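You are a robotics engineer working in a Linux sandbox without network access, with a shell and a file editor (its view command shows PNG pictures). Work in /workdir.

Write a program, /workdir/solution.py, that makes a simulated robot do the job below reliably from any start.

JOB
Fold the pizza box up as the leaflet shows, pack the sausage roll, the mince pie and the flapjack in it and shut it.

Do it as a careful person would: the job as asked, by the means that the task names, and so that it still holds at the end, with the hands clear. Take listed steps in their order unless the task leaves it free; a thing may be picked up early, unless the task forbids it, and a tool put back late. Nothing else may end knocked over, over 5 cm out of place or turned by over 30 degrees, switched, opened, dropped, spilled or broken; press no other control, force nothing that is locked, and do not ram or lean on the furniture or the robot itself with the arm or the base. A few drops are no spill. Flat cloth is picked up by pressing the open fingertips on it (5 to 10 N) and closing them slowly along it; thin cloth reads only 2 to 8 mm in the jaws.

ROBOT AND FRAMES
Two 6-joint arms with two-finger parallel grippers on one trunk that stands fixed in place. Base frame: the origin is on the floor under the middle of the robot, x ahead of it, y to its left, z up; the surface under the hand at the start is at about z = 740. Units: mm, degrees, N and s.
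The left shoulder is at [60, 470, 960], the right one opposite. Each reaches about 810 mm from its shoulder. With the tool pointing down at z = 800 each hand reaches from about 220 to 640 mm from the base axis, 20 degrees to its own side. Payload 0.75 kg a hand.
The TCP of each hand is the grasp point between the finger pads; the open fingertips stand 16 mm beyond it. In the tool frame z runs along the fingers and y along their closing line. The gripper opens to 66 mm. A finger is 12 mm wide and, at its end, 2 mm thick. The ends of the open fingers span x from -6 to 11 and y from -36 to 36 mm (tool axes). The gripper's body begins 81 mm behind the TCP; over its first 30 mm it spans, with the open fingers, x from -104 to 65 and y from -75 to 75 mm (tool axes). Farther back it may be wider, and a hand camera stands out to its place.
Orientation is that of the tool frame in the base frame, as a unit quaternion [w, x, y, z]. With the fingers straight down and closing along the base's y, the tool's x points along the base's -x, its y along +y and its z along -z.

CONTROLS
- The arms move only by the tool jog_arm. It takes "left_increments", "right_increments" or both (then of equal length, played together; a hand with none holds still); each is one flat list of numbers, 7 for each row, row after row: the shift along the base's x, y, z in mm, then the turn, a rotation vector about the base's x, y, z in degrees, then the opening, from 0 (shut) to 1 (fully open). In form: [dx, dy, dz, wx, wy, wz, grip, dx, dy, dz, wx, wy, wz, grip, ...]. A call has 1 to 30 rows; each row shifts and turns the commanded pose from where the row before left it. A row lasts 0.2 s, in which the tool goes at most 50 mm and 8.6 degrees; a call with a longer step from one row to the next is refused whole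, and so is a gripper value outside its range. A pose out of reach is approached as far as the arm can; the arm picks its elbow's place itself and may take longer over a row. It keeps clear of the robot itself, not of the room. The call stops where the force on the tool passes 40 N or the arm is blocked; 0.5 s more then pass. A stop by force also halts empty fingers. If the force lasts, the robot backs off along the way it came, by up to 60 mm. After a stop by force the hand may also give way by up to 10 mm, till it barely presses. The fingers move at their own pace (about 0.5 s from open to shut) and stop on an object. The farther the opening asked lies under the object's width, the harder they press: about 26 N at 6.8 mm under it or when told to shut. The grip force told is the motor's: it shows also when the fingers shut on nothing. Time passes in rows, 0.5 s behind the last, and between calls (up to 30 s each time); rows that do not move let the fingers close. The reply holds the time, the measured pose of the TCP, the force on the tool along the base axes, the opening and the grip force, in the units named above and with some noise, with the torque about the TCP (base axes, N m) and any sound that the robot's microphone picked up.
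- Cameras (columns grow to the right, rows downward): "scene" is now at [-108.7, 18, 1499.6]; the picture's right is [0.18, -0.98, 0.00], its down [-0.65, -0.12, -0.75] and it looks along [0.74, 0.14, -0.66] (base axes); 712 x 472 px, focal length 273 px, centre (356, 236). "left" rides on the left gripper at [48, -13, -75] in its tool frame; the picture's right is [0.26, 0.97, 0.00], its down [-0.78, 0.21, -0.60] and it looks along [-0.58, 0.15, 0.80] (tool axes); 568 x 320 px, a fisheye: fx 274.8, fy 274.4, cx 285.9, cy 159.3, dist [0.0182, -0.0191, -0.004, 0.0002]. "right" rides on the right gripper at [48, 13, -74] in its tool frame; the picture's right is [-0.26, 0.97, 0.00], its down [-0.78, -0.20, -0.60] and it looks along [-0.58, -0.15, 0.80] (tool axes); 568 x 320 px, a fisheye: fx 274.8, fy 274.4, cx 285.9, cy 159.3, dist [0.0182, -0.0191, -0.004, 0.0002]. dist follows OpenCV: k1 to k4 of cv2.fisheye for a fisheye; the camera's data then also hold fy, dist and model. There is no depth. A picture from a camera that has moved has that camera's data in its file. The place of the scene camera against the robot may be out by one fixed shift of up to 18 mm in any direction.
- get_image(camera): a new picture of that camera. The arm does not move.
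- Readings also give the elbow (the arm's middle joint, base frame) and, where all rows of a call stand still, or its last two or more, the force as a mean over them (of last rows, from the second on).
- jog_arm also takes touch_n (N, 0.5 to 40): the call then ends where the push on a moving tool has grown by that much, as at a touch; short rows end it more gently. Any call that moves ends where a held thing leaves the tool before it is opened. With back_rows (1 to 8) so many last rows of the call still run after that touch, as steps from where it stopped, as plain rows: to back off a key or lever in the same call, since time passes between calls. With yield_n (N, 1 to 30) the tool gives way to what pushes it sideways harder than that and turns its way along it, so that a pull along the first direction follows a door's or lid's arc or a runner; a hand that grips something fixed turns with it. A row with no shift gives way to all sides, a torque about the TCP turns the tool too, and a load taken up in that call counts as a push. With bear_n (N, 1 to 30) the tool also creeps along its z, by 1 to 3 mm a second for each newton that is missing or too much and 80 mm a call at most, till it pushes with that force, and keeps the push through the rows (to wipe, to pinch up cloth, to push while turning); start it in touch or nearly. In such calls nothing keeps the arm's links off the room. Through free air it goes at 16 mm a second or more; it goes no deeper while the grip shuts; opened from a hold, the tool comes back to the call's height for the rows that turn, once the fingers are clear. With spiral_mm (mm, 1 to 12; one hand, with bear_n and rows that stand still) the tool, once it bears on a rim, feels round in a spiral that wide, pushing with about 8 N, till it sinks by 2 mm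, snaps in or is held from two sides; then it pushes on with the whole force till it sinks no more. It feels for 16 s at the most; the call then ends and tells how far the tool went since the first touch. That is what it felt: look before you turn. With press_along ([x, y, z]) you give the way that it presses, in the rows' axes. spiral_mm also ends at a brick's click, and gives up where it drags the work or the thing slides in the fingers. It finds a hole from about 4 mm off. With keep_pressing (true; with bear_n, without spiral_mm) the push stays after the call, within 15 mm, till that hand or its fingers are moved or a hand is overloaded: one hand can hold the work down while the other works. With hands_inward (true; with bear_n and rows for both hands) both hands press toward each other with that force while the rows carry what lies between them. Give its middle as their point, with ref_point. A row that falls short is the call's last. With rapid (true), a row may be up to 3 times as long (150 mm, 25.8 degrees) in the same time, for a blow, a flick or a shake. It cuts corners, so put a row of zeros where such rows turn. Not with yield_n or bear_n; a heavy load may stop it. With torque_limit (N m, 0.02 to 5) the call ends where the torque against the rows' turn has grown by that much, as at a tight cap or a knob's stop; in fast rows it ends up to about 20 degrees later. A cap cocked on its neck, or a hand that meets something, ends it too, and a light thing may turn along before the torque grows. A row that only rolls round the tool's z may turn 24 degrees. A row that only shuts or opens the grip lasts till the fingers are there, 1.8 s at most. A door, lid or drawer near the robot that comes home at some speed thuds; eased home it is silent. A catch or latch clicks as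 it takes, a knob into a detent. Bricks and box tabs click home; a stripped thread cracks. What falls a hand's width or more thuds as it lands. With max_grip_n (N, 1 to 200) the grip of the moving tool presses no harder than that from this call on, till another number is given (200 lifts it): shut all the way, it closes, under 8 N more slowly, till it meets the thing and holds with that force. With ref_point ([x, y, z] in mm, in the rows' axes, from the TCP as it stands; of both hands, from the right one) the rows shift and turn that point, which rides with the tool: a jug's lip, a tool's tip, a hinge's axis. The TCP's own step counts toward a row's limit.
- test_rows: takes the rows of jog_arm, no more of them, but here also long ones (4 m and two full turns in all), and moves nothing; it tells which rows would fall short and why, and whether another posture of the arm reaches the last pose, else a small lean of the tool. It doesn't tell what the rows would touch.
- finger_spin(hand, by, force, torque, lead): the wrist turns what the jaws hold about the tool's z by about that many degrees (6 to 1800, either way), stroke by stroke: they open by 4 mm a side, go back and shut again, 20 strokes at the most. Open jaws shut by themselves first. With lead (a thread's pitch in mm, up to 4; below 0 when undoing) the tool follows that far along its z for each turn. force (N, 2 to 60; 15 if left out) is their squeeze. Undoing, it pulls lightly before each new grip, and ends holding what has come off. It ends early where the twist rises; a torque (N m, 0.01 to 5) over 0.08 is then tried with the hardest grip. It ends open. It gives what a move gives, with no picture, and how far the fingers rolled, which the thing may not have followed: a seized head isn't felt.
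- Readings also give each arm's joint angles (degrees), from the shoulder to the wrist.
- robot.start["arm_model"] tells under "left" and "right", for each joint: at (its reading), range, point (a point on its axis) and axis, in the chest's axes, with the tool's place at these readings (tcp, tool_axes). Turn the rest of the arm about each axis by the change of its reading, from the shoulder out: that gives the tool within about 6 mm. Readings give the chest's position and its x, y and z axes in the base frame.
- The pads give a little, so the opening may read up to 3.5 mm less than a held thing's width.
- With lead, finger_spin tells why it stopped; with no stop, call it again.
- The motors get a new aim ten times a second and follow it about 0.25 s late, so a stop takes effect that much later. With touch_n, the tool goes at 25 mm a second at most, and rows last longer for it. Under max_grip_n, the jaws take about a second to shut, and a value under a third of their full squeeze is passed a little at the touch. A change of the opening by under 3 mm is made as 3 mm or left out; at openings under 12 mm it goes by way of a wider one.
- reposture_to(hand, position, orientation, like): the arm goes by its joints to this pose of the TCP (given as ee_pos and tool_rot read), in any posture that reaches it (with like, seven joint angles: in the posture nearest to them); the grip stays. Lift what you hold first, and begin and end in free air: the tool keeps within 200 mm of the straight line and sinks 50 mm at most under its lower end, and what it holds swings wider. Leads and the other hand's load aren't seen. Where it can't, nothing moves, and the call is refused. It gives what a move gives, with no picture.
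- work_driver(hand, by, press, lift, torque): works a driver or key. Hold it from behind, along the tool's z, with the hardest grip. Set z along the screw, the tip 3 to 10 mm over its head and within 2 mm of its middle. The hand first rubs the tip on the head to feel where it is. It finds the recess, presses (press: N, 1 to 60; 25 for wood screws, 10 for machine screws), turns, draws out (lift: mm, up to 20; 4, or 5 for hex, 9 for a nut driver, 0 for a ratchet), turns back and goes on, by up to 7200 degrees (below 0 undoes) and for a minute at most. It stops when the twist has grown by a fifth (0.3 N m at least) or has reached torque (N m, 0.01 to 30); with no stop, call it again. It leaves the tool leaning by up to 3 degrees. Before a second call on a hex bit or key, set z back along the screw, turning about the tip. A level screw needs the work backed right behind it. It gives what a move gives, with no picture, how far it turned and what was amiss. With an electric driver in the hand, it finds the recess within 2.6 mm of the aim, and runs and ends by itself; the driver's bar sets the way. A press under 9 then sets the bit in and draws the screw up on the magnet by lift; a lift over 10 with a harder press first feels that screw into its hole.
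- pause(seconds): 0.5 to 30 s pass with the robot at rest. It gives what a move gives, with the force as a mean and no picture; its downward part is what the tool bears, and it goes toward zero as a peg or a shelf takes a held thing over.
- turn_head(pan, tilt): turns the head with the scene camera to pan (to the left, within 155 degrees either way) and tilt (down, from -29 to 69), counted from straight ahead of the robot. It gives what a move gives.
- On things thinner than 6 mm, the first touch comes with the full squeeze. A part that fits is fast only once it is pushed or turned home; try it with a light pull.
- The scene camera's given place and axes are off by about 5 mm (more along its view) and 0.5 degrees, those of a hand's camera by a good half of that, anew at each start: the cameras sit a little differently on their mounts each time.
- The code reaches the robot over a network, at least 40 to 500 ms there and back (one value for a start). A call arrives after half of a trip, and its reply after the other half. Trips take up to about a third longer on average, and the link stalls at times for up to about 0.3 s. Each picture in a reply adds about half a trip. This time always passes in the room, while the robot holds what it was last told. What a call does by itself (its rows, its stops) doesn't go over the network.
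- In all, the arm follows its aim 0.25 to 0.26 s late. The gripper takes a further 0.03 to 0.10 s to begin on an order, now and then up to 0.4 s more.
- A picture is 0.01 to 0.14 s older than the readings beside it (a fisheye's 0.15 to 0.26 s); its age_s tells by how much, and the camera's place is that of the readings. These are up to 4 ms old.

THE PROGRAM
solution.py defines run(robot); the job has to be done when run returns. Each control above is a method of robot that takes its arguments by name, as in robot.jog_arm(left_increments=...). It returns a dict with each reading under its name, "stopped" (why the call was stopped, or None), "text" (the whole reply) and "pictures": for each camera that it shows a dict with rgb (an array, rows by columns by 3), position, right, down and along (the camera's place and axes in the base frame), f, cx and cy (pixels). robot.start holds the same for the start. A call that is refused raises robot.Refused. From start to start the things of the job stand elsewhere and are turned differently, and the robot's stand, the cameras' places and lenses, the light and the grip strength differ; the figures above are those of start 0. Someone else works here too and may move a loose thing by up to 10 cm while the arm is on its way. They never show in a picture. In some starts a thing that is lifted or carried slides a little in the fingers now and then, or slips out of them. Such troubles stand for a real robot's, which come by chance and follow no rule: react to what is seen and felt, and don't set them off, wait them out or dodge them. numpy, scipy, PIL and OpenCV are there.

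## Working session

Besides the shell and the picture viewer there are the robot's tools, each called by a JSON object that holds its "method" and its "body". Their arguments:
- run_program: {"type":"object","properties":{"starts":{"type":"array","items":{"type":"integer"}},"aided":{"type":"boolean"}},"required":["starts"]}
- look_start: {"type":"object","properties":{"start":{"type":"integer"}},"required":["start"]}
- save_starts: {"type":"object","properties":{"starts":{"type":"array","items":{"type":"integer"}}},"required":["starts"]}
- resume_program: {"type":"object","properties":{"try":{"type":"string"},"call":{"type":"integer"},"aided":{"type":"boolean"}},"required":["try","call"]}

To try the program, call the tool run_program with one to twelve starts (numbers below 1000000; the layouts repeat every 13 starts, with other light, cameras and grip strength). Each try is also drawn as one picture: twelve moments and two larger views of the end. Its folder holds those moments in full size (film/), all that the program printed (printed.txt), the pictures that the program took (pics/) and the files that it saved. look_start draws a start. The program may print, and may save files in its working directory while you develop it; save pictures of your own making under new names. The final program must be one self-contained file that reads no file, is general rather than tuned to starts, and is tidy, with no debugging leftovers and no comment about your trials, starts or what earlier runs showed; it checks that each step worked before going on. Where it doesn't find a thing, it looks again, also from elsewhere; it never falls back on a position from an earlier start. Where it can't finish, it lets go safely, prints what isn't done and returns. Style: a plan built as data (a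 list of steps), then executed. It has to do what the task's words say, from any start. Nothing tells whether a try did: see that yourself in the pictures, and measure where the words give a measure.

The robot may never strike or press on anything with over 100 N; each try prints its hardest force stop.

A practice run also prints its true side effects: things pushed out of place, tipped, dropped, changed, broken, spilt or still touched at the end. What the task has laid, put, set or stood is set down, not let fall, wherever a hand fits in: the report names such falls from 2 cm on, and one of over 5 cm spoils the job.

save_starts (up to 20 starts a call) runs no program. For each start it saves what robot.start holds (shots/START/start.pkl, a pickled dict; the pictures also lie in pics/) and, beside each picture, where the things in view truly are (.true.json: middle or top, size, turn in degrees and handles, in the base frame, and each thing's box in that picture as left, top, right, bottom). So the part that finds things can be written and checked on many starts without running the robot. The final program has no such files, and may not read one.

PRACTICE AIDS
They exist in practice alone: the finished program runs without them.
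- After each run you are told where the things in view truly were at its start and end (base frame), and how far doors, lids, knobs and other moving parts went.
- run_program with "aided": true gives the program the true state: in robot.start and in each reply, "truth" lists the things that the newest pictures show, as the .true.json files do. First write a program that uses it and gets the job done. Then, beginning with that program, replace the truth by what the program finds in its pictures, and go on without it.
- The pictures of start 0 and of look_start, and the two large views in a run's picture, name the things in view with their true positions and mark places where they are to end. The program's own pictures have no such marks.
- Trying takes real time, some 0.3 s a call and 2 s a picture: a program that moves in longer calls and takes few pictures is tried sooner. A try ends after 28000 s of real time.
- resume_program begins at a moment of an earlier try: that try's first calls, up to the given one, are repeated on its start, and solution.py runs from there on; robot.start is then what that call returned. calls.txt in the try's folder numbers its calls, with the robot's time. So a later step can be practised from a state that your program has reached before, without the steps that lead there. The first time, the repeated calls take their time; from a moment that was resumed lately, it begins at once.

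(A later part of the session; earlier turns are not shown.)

```bash
cd /workdir; ls; ls src dev runs | head -120; wc -l src/* dev/*.py
```

```text
dev
pics
runs
shots
solution.py
src
start0
dev:
cal1.py
cal4.pkl
core.py
core_old.py
core_v1.py
dry.py
dv.py
fit0.py
geo_truth.py
ident.py
ident2.py
ident3.pkl
ident3.py
kid.py
kid2.py
lg.py
lib0.py
mk.sh
mont.py
prim.py
reach.py
zoom.py

runs:
002_start0
003_start0
004_start4
005_start4
006_start4
007_start4
008_start4
009_start4
010_start17
010_start4
010_start7
011_start4
012_start4
013_start4
014_start4
015_start4
016_start4
017_start4
018_start4
019_start4
020_start4
021_start4
022_start4
023_start4
024_start4
025_start4
026_start4
027_start4
028_start4
029_start4
030_start4
031_start4
032_start4
033_start4
034_start4
035_start4
036_start4
037_start4
038_start4
039_start4
040_start4
041_start4
042_start4
043_start4
044_start4
045_start4
046_start4
047_start4
048_start4
049_start4
050_start4
051_start4
052_start4
053_start4
054_start4
055_start4
056_start0
056_start1
056_start10
056_start11
056_start2
056_start3
056_start4
056_start5
056_start6
056_start7
056_start8
056_start9

src:
a_geometry.py
b_blank.py
c_picture.py
   122 src/a_geometry.py
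    82 src/b_blank.py
    70 src/c_picture.py
    36 dev/cal1.py
   166 dev/core.py
   142 dev/core_old.py
   164 dev/core_v1.py
    35 dev/dry.py
    28 dev/dv.py
    78 dev/fit0.py
    23 dev/geo_truth.py
    10 dev/ident.py
    19 dev/ident2.py
    30 dev/ident3.py
    28 dev/kid.py
    19 dev/kid2.py
    12 dev/lg.py
    26 dev/lib0.py
    19 dev/mont.py
   630 dev/prim.py
    16 dev/reach.py
     8 dev/zoom.py
  1763 total
```

```bash
cd /workdir; cat src/a_geometry.py src/b_blank.py src/c_picture.py
```

```text
"""Fold a pizza box as its leaflet shows, pack three bakes in it and shut it.

The job is a list of steps (PLAN, at the end); each is carried out, looked at and repeated if it did not take.
Card is found by fitting the edges of a hinged model of the blank to the pictures. The same fit tells
how far the arms and cameras are off their readings. Units: mm, degrees, N, s.
"""
import re
from dataclasses import dataclass

import cv2
import numpy as np
from scipy.spatial.transform import Rotation

X, Y, Z = np.eye(3)
ZERO = np.zeros(3)
HANDS = ("left", "right")
TABLE = 740.0


# ---------------------------------------------------------------- geometry

def vec(*values):
    return np.array(values, float)


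def unit(v):
    return v / (np.linalg.norm(v, axis=-1, keepdims=True) + 1e-12)


def cs(angle):
    return np.cos(np.radians(angle)), np.sin(np.radians(angle))


def wrap(angle, period=360):
    return (angle + period / 2) % period - period / 2


def rot(axis, angle):
    c, s = cs(angle)
    x, y, z = axis
    return c * np.eye(3) + s * np.array([[0, -z, y], [z, 0, -x], [-y, x, 0]]) + (1 - c) * np.outer(axis, axis)


def from_rotvec(turn):
    return rot(unit(turn), np.linalg.norm(turn))


def rotvec(R):
    return np.degrees(Rotation.from_matrix(R).as_rotvec())


def frame(z, y):
    return np.c_[np.cross(y, z), y, z]


def tool(heading, lean=0, roll=0):
    """Fingers down, camera facing `heading`; `lean` tips the fingers that way and `roll` to the left of it."""
    return rot(Z, heading) @ rot(X, roll) @ rot(Y, -lean) @ np.diag([-1.0, 1, -1])


# ---------------------------------------------------------------- arm kinematics

SHOULDER = {"left": vec(60, 470, 960), "right": vec(60, -470, 960)}
MIRROR = {"left": -1, "right": 1}
LINKS = np.array([(0, 0, 0), (59.55, 0, 300), (0, 0, 200), (0, 0, 100), (0, 0, 104.7), (0, 0, 95.05)])
MASSES = vec(0, 0.8, 0.4, 0.3, 0.2, 0.6)
LOWEST, HIGHEST = vec(-175, -104, 2, -175, -105, -175), vec(175, 70, 178, 175, 126, 175)
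FINGERTIP = 16


def chain(hand, q):
    """TCP, tool axes, and a point and the direction of every joint's axis."""
    twist = MIRROR[hand] * Z
    p, R, points, axes = SHOULDER[hand], np.eye(3), [], []
    for angle, axis, link in zip(q, (twist, Y, Y, twist, Y, twist), LINKS):
        points.append(p)
        axes.append(R @ axis)
        R = R @ rot(axis, angle)
        p = p + R @ link
    return p, R, np.array(points), np.array(axes)


def forward(hand, q):
    return chain(hand, q)[:2]


def inverse(hand, p, R, near=None):
    """Joint angles for a TCP pose (the wrist posture nearest to `near`), or None out of reach."""
    w = p - LINKS[4:, 2].sum() * R[:, 2] - SHOULDER[hand]
    upper, fore, bend = np.hypot(59.55, 300), 300, np.arctan2(59.55, 300)
    if w @ w > (upper + fore) ** 2:
        return None
    base = np.arctan2(w[1], w[0])
    elbow = np.arccos((w @ w - upper ** 2 - fore ** 2) / (2 * upper * fore))
    lift = np.arctan2(np.hypot(*w[:2]), w[2]) - np.arctan2(fore * np.sin(elbow), upper + fore * np.cos(elbow)) - bend
    M = (rot(Z, np.degrees(base)) @ rot(Y, np.degrees(lift + elbow + bend))).T @ R
    a, b, c = np.arctan2(M[1, 2], M[0, 2]), np.arccos(np.clip(M[2, 2], -1, 1)), np.arctan2(M[2, 1], -M[2, 0])
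    s = MIRROR[hand]
    postures = [wrap(np.degrees([s * base, lift, elbow + bend, s * (a + flip), b * np.cos(flip), s * (c + flip)]))
                for flip in (0, np.pi)]
    return postures[0] if near is None else min(postures, key=lambda q: np.abs(q - near).sum())


def gravity(hand, q):
    """Torque of the arm's weight on each joint, N m."""
    _, _, points, axes = chain(hand, q)
    middles = np.vstack([(points[:-1] + points[1:]) / 2, points[5]])
    moments = [np.cross(MASSES[j:] @ (middles[j:] - points[j]), -9.81e-3 * Z) for j in range(6)]
    return (axes * moments).sum(1)


def read_pose(reply, hand):
    w, x, y, z = reply[hand + "_tool_rot"]
    return vec(*reply[hand + "_ee_pos"]), Rotation.from_quat([x, y, z, w]).as_matrix()


def read_joints(reply, hand):
    joints = np.delete(vec(*reply[hand + "_joint angles"]), 2)
    exact = inverse(hand, *read_pose(reply, hand), joints)
    return joints if exact is None or np.abs(exact - joints).max() > 1 else exact


# ---------------------------------------------------------------- the blank
# Box frame: origin on the table under the middle of the base, y toward the front wall, x toward the far side.

CARD = 3.0


class Panel:
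    """A flat piece of the blank. The first edge of `outline` is its crease; `cut` lists the edges that are cut."""

    def __init__(self, parent, outline, cut, mirrored=False):
        self.parent, self.cut = parent, cut
        self.outline = np.array(outline, float) * (-1 if mirrored else 1, 1)
        self.along = np.roll(self.outline, -1, 0) - self.outline
        normals = unit(np.c_[self.along[:, 1], -self.along[:, 0]])
        self.normals = normals * np.sign(normals[0] @ (self.outline[0] - self.outline.mean(0)))
        self.pivot = vec(*self.outline[0], CARD / 2)
        self.axis = np.cross(Z, vec(*self.normals[0], 0))

    def covers(self, points, margin=0.0):
        return (((points[:, None, :2] - self.outline) * self.normals).sum(2) < margin).all(1)


def trapezium(y0, half0, y1, half1):
    return [(-half0, y0), (half0, y0), (half1, y1), (-half1, y1)]


def make_panels():
    panels = {
        "base": Panel(None, trapezium(-86.6, 81.4, 86.6, 81.4), ()),
        "front": Panel("base", trapezium(86.6, 81.6, 131.7, 81.6), (1, 3)),
        "top": Panel("front", trapezium(131.7, 79, 138.3, 79), ()),
        "inner": Panel("top", trapezium(138.3, 78.7, 181.6, 75.6), (1, 3)),
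        "back": Panel("base", trapezium(-86.6, 81.6, -131.7, 81.6), (1, 3)),
        "lid": Panel("back", trapezium(-131.7, 77, -294, 77), ()),
        "flap": Panel("lid", trapezium(-294, 72.8, -332.3, 60.5), (1, 2, 3)),
    }
    for side, mirrored in (("near", True), ("far", False)):
        def add(name, parent, outline, cut):
            panels[f"{side} {name}"] = Panel(parent, outline, cut, mirrored)
        add("side", "base", [(81.4, -83.2), (81.4, 83.2), (126.4, 83.2), (126.4, -83.2)], (2,))
        add("front ear", f"{side} side",
            [(84.4, 83.2), (124.3, 83.2), (124.3, 122.2), (114, 142.1), (84.4, 142.1)], (1, 2, 3, 4))
        add("back ear", f"{side} side",
            [(84.4, -83.2), (124.7, -83.2), (124.7, -115.4), (114.6, -135.9), (84.4, -135.9)], (1, 2, 3, 4))
        add("wing", "lid", [(77, -289.3), (77, -138), (83, -139.5), (92.1, -145.5), (104, -158.9), (114.2, -178.4),
                            (114.2, -274.2)], (2, 3, 4, 5, 6))
    return panels


PANELS = make_panels()
CREASES = [name for name in PANELS if name != "base"]
INNER_END = [((-24, 181.6), (24, 181.6))] + [((s * a, y), (s * b, y)) for s in (-1, 1)
                                             for a, b, y in ((29, 60, 184.6), (65, 75.6, 181.6))]


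def lineage(name):
    """The creases that carry a panel."""
    return [] if name == "base" else [name] + lineage(PANELS[name].parent)


def fold_up(angles):
    """Rotation and shift that take each panel from the flat blank to its place in the box frame."""
    places = {"base": (np.eye(3), ZERO)}
    for name in CREASES:
        panel = PANELS[name]
        R, t = places[panel.parent]
        turn = rot(panel.axis, angles[name])
        places[name] = R @ turn, t + R @ (panel.pivot - turn @ panel.pivot)
    return places


def edge_samples(spacing=4.0):
    """Points along the cut edges of the flat blank: panel names, places and outward normals."""
    edges = [("inner", vec(*a), vec(*b) - a, vec(0, 1)) for a, b in INNER_END]
    edges += [(name, p.outline[i], p.along[i], p.normals[i]) for name, p in PANELS.items() for i in p.cut]
    rows = []
    for name, start, along, normal in edges:
        count = max(2, int(np.linalg.norm(along) / spacing))
        rows += [(name, vec(*start + along * k, CARD / 2), vec(*normal, 0)) for k in np.arange(1, count) / count]
    return [np.array(column) for column in zip(*rows)]


# ---------------------------------------------------------------- pictures

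class Picture:
    """A camera picture with its lens. `position` and `axes` (right, down, along) are corrected by the belief."""

    def __init__(self, camera, data, joints=None):
        self.camera, self.data, self.joints = camera, data, joints
        self.position = vec(*data["position"])
        self.axes = np.c_[data["right"], data["down"], data["along"]]
        self.rgb = np.asarray(data["rgb"], np.float32)
        smooth = cv2.GaussianBlur(self.rgb, (0, 0), 0.8)
        self.log = np.log(smooth + 12)
        red, _, blue = smooth.transpose(2, 0, 1)
        self.warm = ((red - blue > 0.16 * red + 6) & (red > 55)) | (red > 225)
        other = cv2.morphologyEx(np.uint8(~self.warm), cv2.MORPH_OPEN, np.ones((5, 5), np.uint8))
        self.clear = 1 - cv2.dilate(other, np.ones((5, 5), np.uint8)).astype(np.float32)

    def project(self, points):
        x, y, z = np.moveaxis((points - self.position) @ self.axes, -1, 0)
        d = self.data
        if "dist" in d:
            radius = np.hypot(x, y) + 1e-9
            angle = np.arctan2(radius, z)
            scale = angle * np.polyval([*d["dist"][::-1], 1], np.minimum(angle, 1.3) ** 2) / radius
        else:
            scale = 1 / np.maximum(z, 1)
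        return np.stack([d["cx"] + d["f"] * x * scale, d["cy"] + d.get("fy", d["f"]) * y * scale], -1)

    @staticmethod
    def sample(image, pixels):
        pixels = pixels.astype(np.float32)
        return cv2.remap(image, pixels[..., 0], pixels[..., 1], cv2.INTER_LINEAR)

    def edges(self, pixels, normals, reach, signed, keep=6):
        """Offsets and strengths (0 to 1) of the steps in colour along each normal. Signed ones go from card to darker."""
        steps = np.arange(-reach - 2.5, reach + 2.6, 0.5)
        line = pixels[:, None] + steps[:, None] * normals[:, None]
        across = 1.5 * normals[:, None, ::-1] * (1, -1)
        colour = sum(self.sample(self.log, line + k * across) for k in (-1, 0, 1)) / 3
        drop = colour[:, :-6] - colour[:, 6:]
        contrast = np.where(signed[:, None], drop @ vec(0.2, 0.8, 0), np.sqrt((drop ** 2).mean(2)))
        clear = self.sample(self.clear, line) > 0.99
        left, middle, right = contrast[:, :-2], contrast[:, 1:-1], contrast[:, 2:]
        peak = (middle > left) & (middle >= right) & clear[:, 1:-7] & clear[:, 7:-1]
        strength = np.where(peak, middle, 0)
        offsets = steps[4:-4] + 0.25 * np.clip((left - right) / (left - 2 * middle + right - 1e-9), -1, 1)
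        best = np.argsort(-strength * np.exp(-(offsets / reach) ** 2), 1)[:, :keep]
        strength = np.clip((np.take_along_axis(strength, best, 1) - 0.035) / 0.12, 0, 1)
        return np.take_along_axis(offsets, best, 1), strength


def match_edges(A, offsets, strength, weight, start, spread, tries):
    """Find z (unit normal prior) that moves the samples by A z onto edges; returns z, its information and the hits."""
    basis = np.linalg.svd(A, full_matrices=False)[2][:12].T
    B = A @ basis
    fixed = start - basis @ (basis.T @ start)
    z = np.random.default_rng(0).normal(size=(tries, basis.shape[1]))
    z[0] = basis.T @ start
    for width in np.r_[np.geomspace(max(spread, 0.8), 0.8, 12), 0.8, 0.8]:
        miss = offsets - (z @ B.T)[..., None]
        pull = strength * np.exp(-0.5 * np.minimum((miss / width) ** 2, 50))
        total = pull.sum(2)
        trust = weight * total / (total + 0.15) / (0.3 + 0.15 * width) ** 2
        step = (pull * miss).sum(2) / (total + 1e-9)
        H = (B.T * trust[:, None]) @ B + np.eye(B.shape[1])
        z = z + np.linalg.solve(H, ((trust * step) @ B - z)[..., None])[..., 0]
    best = np.argmax((weight * np.log(1 + total / 0.15)).sum(1) * 2 - (z ** 2).sum(1) / 2)
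    return fixed + basis @ z[best], (A.T * trust[best]) @ A, np.minimum(total[best], 1)
```

```bash
cd /workdir; cat dev/core.py
```

```text
import numpy as np, pickle, cv2
from scipy.spatial.transform import Rotation as Rot
np.set_printoptions(precision=1,suppress=True,linewidth=170)
HANDS=('left','right')
X,Y,Z=np.eye(3)
SHOULDER={'left':np.array([60.,470,960]),'right':np.array([60.,-470,960])}
SIGN={'left':-1,'right':1}
QLO=np.array([-175,-104,2,-175,-105,-175.]);QHI=np.array([175,70,178,175,126,175.])
def vec(*a): return np.array(a,float)
def unit(a): a=np.asarray(a,float); return a/np.linalg.norm(a)
def rot(axis,deg): return Rot.from_rotvec(unit(axis)*np.radians(deg)).as_matrix()
def rotvec(R): return np.degrees(Rot.from_matrix(R).as_rotvec())
def from_rotvec(w): return Rot.from_rotvec(np.radians(w)).as_matrix()
def q2R(q): return Rot.from_quat([q[1],q[2],q[3],q[0]]).as_matrix()
def tool(heading,lean=0,roll=0,spin=0):
    "fingers down, camera looking toward heading; lean tips the fingers toward heading, roll toward its left"
    return rot(Z,heading)@rot(X,roll)@rot(Y,-lean)@np.diag([-1.,1,-1])@rot(Z,spin)
def chain(h,q):
    s=SIGN[h];p=SHOULDER[h].copy();R=np.eye(3);P=[];A=[]
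    for a,ax,off in zip(q,(s*Z,Y,Y,s*Z,Y,s*Z),((0,0,0),(59.55,0,300),(0,0,200),(0,0,100),(0,0,104.7),(0,0,95.05))):
        P.append(p);A.append(R@ax);R=R@rot(ax,a);p=p+R@np.array(off)
    return p,R,np.array(P),np.array(A)
def fk(h,q): return chain(h,q)[:2]
def jac(h,q):
    p,R,P,A=chain(h,q);return np.vstack([np.cross(A,p-P).T,A.T])
def ik(h,p,R,near=None):
    s=SIGN[h];w=p-199.75*R[:,2]-SHOULDER[h];a1=np.arctan2(w[1],w[0]);r=np.hypot(w[0],w[1]);D=np.hypot(r,w[2])
    L1=np.hypot(59.55,300);L2=300;off=np.arctan2(59.55,300)
    if D>L1+L2: return None
    e=np.arccos((D*D-L1*L1-L2*L2)/(2*L1*L2));q2=np.arctan2(r,w[2])-np.arctan2(L2*np.sin(e),L1+L2*np.cos(e))-off;q3=e+off
    M=(rot(Z,np.degrees(a1))@rot(Y,np.degrees(q2+q3))).T@R
    b=np.arccos(np.clip(M[2,2],-1,1));a=np.arctan2(M[1,2],M[0,2]);c=np.arctan2(M[2,1],-M[2,0])
    sols=[np.degrees([s*a1,q2,q3,s*a,b,s*c]),np.degrees([s*a1,q2,q3,s*(a+np.pi),-b,s*(c+np.pi)])]
    sols=[(x+180)%360-180 for x in sols]
    if near is None: return sols[0]
    return min(sols,key=lambda x:np.abs(x-near).sum())
def joints(r,h): return np.delete(np.array(r[h+'_joint angles'],float),2)
def pose(r,h): return np.array(r[h+'_ee_pos'],float),q2R(r[h+'_tool_rot'])

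import re
QUIET=['front wall','left side','right side','left front ear','right front ear']
MASS=(0,.8,.4,.3,.2,.6)
def gravity(h,q):
    p,R,P,A=chain(h,q);mid=np.vstack([(P[:-1]+P[1:])/2,P[5]])
    return np.array([sum(A[j]@np.cross(mid[k]-P[j],-9.81e-3*MASS[k]*Z) for k in range(j,6)) for j in range(6)])
def lag(h,q,way):
    g=gravity(h,q);sag=vec(0,.17,.16,0,0,0)*g;fr=vec(.17,0,0,.17,.2,.15)+vec(0,.12,.12,0,0,0)*np.abs(g)
    return sag-way*fr
OFF={'left':vec(0.7,2.7,-3.8,-4,3.2,1.7),'right':vec(-1.9,0.6,-1.3,2.4,3.1,-0.7)}
GIVE=vec(.7,.19,.2,.7,.6,.7)
class P:
    "waypoint in the box frame: middle of the fingertips, tool axes, opening in mm, push in N, least rows"
    def __init__(s,tip=None,R=None,w=None,F=None,n=1): s.tip,s.R,s.w,s.F,s.n=tip,R,w,F,n
class Arm:
    def __init__(s,h,r):
        s.h=h;s.off=OFF[h].copy();s.way=np.zeros(6);s.w=r[h+'_width'];s.F=np.zeros(3);s.fix=np.zeros(3)
        s.read(r);s.resync()
    def resync(s):
        s.turn=s.q.copy();s.way*=0;s.cmd=fk(s.h,s.q-lag(s.h,s.q,s.way));s.aim=s.true();s.F=np.zeros(3)
    def read(s,r):
        j=joints(r,s.h);q=ik(s.h,*pose(r,s.h),j);s.q=j if q is None else q
    def true(s):
        p,R=fk(s.h,s.q+s.off);return p+16*R[:,2]+s.fix,R
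    def command(s,tip,R,F):
        q=ik(s.h,tip-s.fix-16*R[:,2],R,s.turn+s.off)
        if q is None: raise SystemExit('UNREACHABLE %s %s'%(s.h,tip))
        _,_,Pj,A=chain(s.h,q);push=GIVE*(np.cross(A,tip-Pj)@F)/1000
        q=q-s.off;d=q-s.turn;mv=np.abs(d)>.08
        s.turn[mv]=q[mv];s.way[mv]=np.sign(d[mv])
        qc=q-lag(s.h,q,s.way)+push
        if (qc<QLO).any() or (qc>QHI).any(): print('  JOINT LIMIT',s.h,qc)
        return fk(s.h,qc)
class Bot:
    def __init__(s,robot):
        s.r=robot;s.last=robot.start;s.log=[];s.pics={};s.n=0;s.truth={}
        s.arm={h:Arm(h,s.last) for h in HANDS}
        s.note(s.last,'start',{});s.refresh()
    def note(s,r,name,kw):
        for t in r.get('truth',[]): s.truth[t['name']]=dict(t,t=s.n)
        s.log.append(dict(name=name,kw=kw,r=r,cmd={h:a.cmd for h,a in s.arm.items()},aim={h:a.aim for h,a in s.arm.items()}))
    def call(s,name,**kw):
        r=getattr(s.r,name)(**kw);s.n+=1
        if 'left_ee_pos' in r:
            s.last=r
            for a in s.arm.values(): a.read(r)
        s.note(r,name,kw);return r
    def pic(s,cam,name=None):
        r=s.call('get_image',camera=cam);p=dict(r['pictures'][cam]);p['read']={k:v for k,v in s.last.items() if k not in('pictures','truth','text')};p['cam']=cam;p['truth']=dict(s.truth)
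        s.pics['%03d_%s'%(s.n,name or cam)]=p;return p
    def sync(s,h,tip,R):
        a=s.arm[h];a.aim=(s.c+s.B@vec(*tip),s.B@R);a.F=np.zeros(3);a.cmd=a.command(*a.aim,a.F);q=Rot.from_matrix(a.cmd[1]).as_quat()
        s.call('reposture_to',hand=h,position=[float(x) for x in a.cmd[0]],orientation=[float(x) for x in (q[3],*q[:3])])
    def refresh(s):
        c,th=s.boxnow();s.c=vec(*c[:2],740);s.th=th;s.B=rot(Z,s.th)
    def boxnow(s):
        b=s.truth['pizza box'];c=vec(*b['centre']);y=b['yaw']%360-180
        for t in s.truth.values():
            if t['t']==b['t'] and t['name'] in('pizza box front wall','pizza box back wall'):
                y2=np.degrees(np.arctan2(t['axis'][1],t['axis'][0]));y=(y+y+((y2-y+90)%180-90))/2;break
        return c,y
    def rows(s,h,path,step,astep):
        a=s.arm[h];p0,R0=a.aim;w0=a.w;F0=a.F;out=[]
        for wp in path:
            if wp.tip is not None and wp.tip[2]<0: raise SystemExit('BELOW TABLE %s'%(wp.tip,))
            R=R0 if wp.R is None else s.B@wp.R;p=p0 if wp.tip is None else s.c+s.B@vec(*wp.tip);w=w0 if wp.w is None else wp.w;F=F0 if wp.F is None else s.B@vec(*wp.F)
            t=rotvec(R@R0.T);d=p-p0
            n=max(wp.n,int(np.ceil(max((np.linalg.norm(d)+3*np.linalg.norm(F-F0))/step,np.linalg.norm(t)/astep))))
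            for k in np.arange(1,n+1)/n: out.append((p0+d*k,from_rotvec(t*k)@R0,F0+(F-F0)*k,w0+(w-w0)*k))
            p0,R0,w0,F0=p,R,w,F
        return out
    def go(s,left=None,right=None,step=30,astep=6,tag=None,**kw):
        paths={h:s.rows(h,p if isinstance(p,list) else [p],step,astep) for h,p in (('left',left),('right',right)) if p is not None}
        n=max(map(len,paths.values()));stopped=None
        for h in paths: paths[h]+=[paths[h][-1]]*(n-len(paths[h]))
        i=0
        while i<n:
            args={}
            for h,path in paths.items():
                a=s.arm[h];flat=[]
                for p,R,F,w in path[i:i+30]:
                    c=a.command(p,R,F);d=c[0]-a.cmd[0];t=rotvec(c[1]@a.cmd[1].T);d*=min(1,49/(np.linalg.norm(d)+1e-9));t*=min(1,8.5/(np.linalg.norm(t)+1e-9))
                    flat+=[*d,*t,min(1,max(0,w/66))];a.cmd=(a.cmd[0]+d,from_rotvec(t)@a.cmd[1]);a.aim=(p,R);a.w=w;a.F=F
                args[h+'_increments']=[float(x) for x in flat]
            r=s.call('jog_arm',**args,**kw);stopped=r['stopped']
            extra=[l for l in r['text'].split('\n') if not l.startswith(('t:','left_','right_','chest','head pan','left joints allow','right joints allow','stops so far')) and l.strip()]
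            if extra and 'as much as was asked' not in extra[0]: print('  #%d'%s.n,' / '.join(extra)[:300])
            if stopped and 'left the tool' in r['text']:
                i+=int(re.search(r'row (\d+)',r['text'][r['text'].index('stopped in'):]).group(1))-1;stopped=None
                for h in paths: s.arm[h].cmd=pose(r,h)
                continue
            if stopped or any('short' in e for e in extra):
                for h in paths: s.arm[h].resync()
                break
            i+=30
        if tag is not None:
            for h in paths: s.show(h,tag)
        return stopped
    def tip(s,h):
        p,R=s.arm[h].true();return s.B.T@(p-s.c),s.B.T@R
    def aim(s,h):
        p,R=s.arm[h].aim;return s.B.T@(p-s.c),s.B.T@R
    def show(s,h,tag=''):
        t,R=s.tip(h);r=s.last
        print('#%d'%s.n,tag,h[0],t,'e',t-s.aim(h)[0],'F',(s.B.T@vec(*r[h+'_force'])).round().astype(int),'w',r[h+'_width'],r[h+'_grasp_force'],s.angles())
    def now(s,name): return s.truth['pizza box '+name]['now']
    def angles(s):
        b=s.truth['pizza box'];t=b['t'];c,y=s.boxnow();d=s.B.T@(c-s.c)
        return 'box %.0f,%.0f,%.0f %+.0f° t%s '%(*d,y-s.th,b.get('tilt'))+' '.join('%s=%.0f'%(''.join(w[0] for w in n[10:].split()),v['now']) for n,v in sorted(s.truth.items()) if 'now' in v and v['t']==t and abs(v['now'])>=1 and not (n[10:] in QUIET and abs(v['now']-90)<3 or n[10:] in('wall top','inner wall','left back ear','right back ear') and QUIET))
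    def land(s,h,tip,R,w=None,F=6,tag=None):
        tip=vec(*tip);a=s.arm[h]
        s.go(**{h:[P(tip+40*Z,R,w,O),P(tip+8*Z,n=2),P(tip,n=2),P(F=(0,0,-F),n=2)]},tag=tag)
        dz=tip[2]-s.tip(h)[0][2];a.fix[2]+=dz;a.turn=ik(h,a.aim[0]-a.fix-16*a.aim[1][:,2],a.aim[1],a.turn+a.off)-a.off
        return dz
    def save(s):
        for e in s.log: e['r']={k:v for k,v in e['r'].items() if k!='pictures'}
        pickle.dump(dict(log=s.log,pics=s.pics),open('out.pkl','wb'))
O=(0,0,0)
def at(tip,R,toward,w=66):
    "middle of the fingertips when the finger on the side toward is at tip"
    return vec(*tip)-np.sign(R[:,1]@toward)*w/2*R[:,1]
def cs(a): return np.cos(np.radians(a)),np.sin(np.radians(a))
def run(robot):
    b=Bot(robot)
    try: exp(b)
    except SystemExit as e: print('EXIT',e)
    finally: b.save()
```

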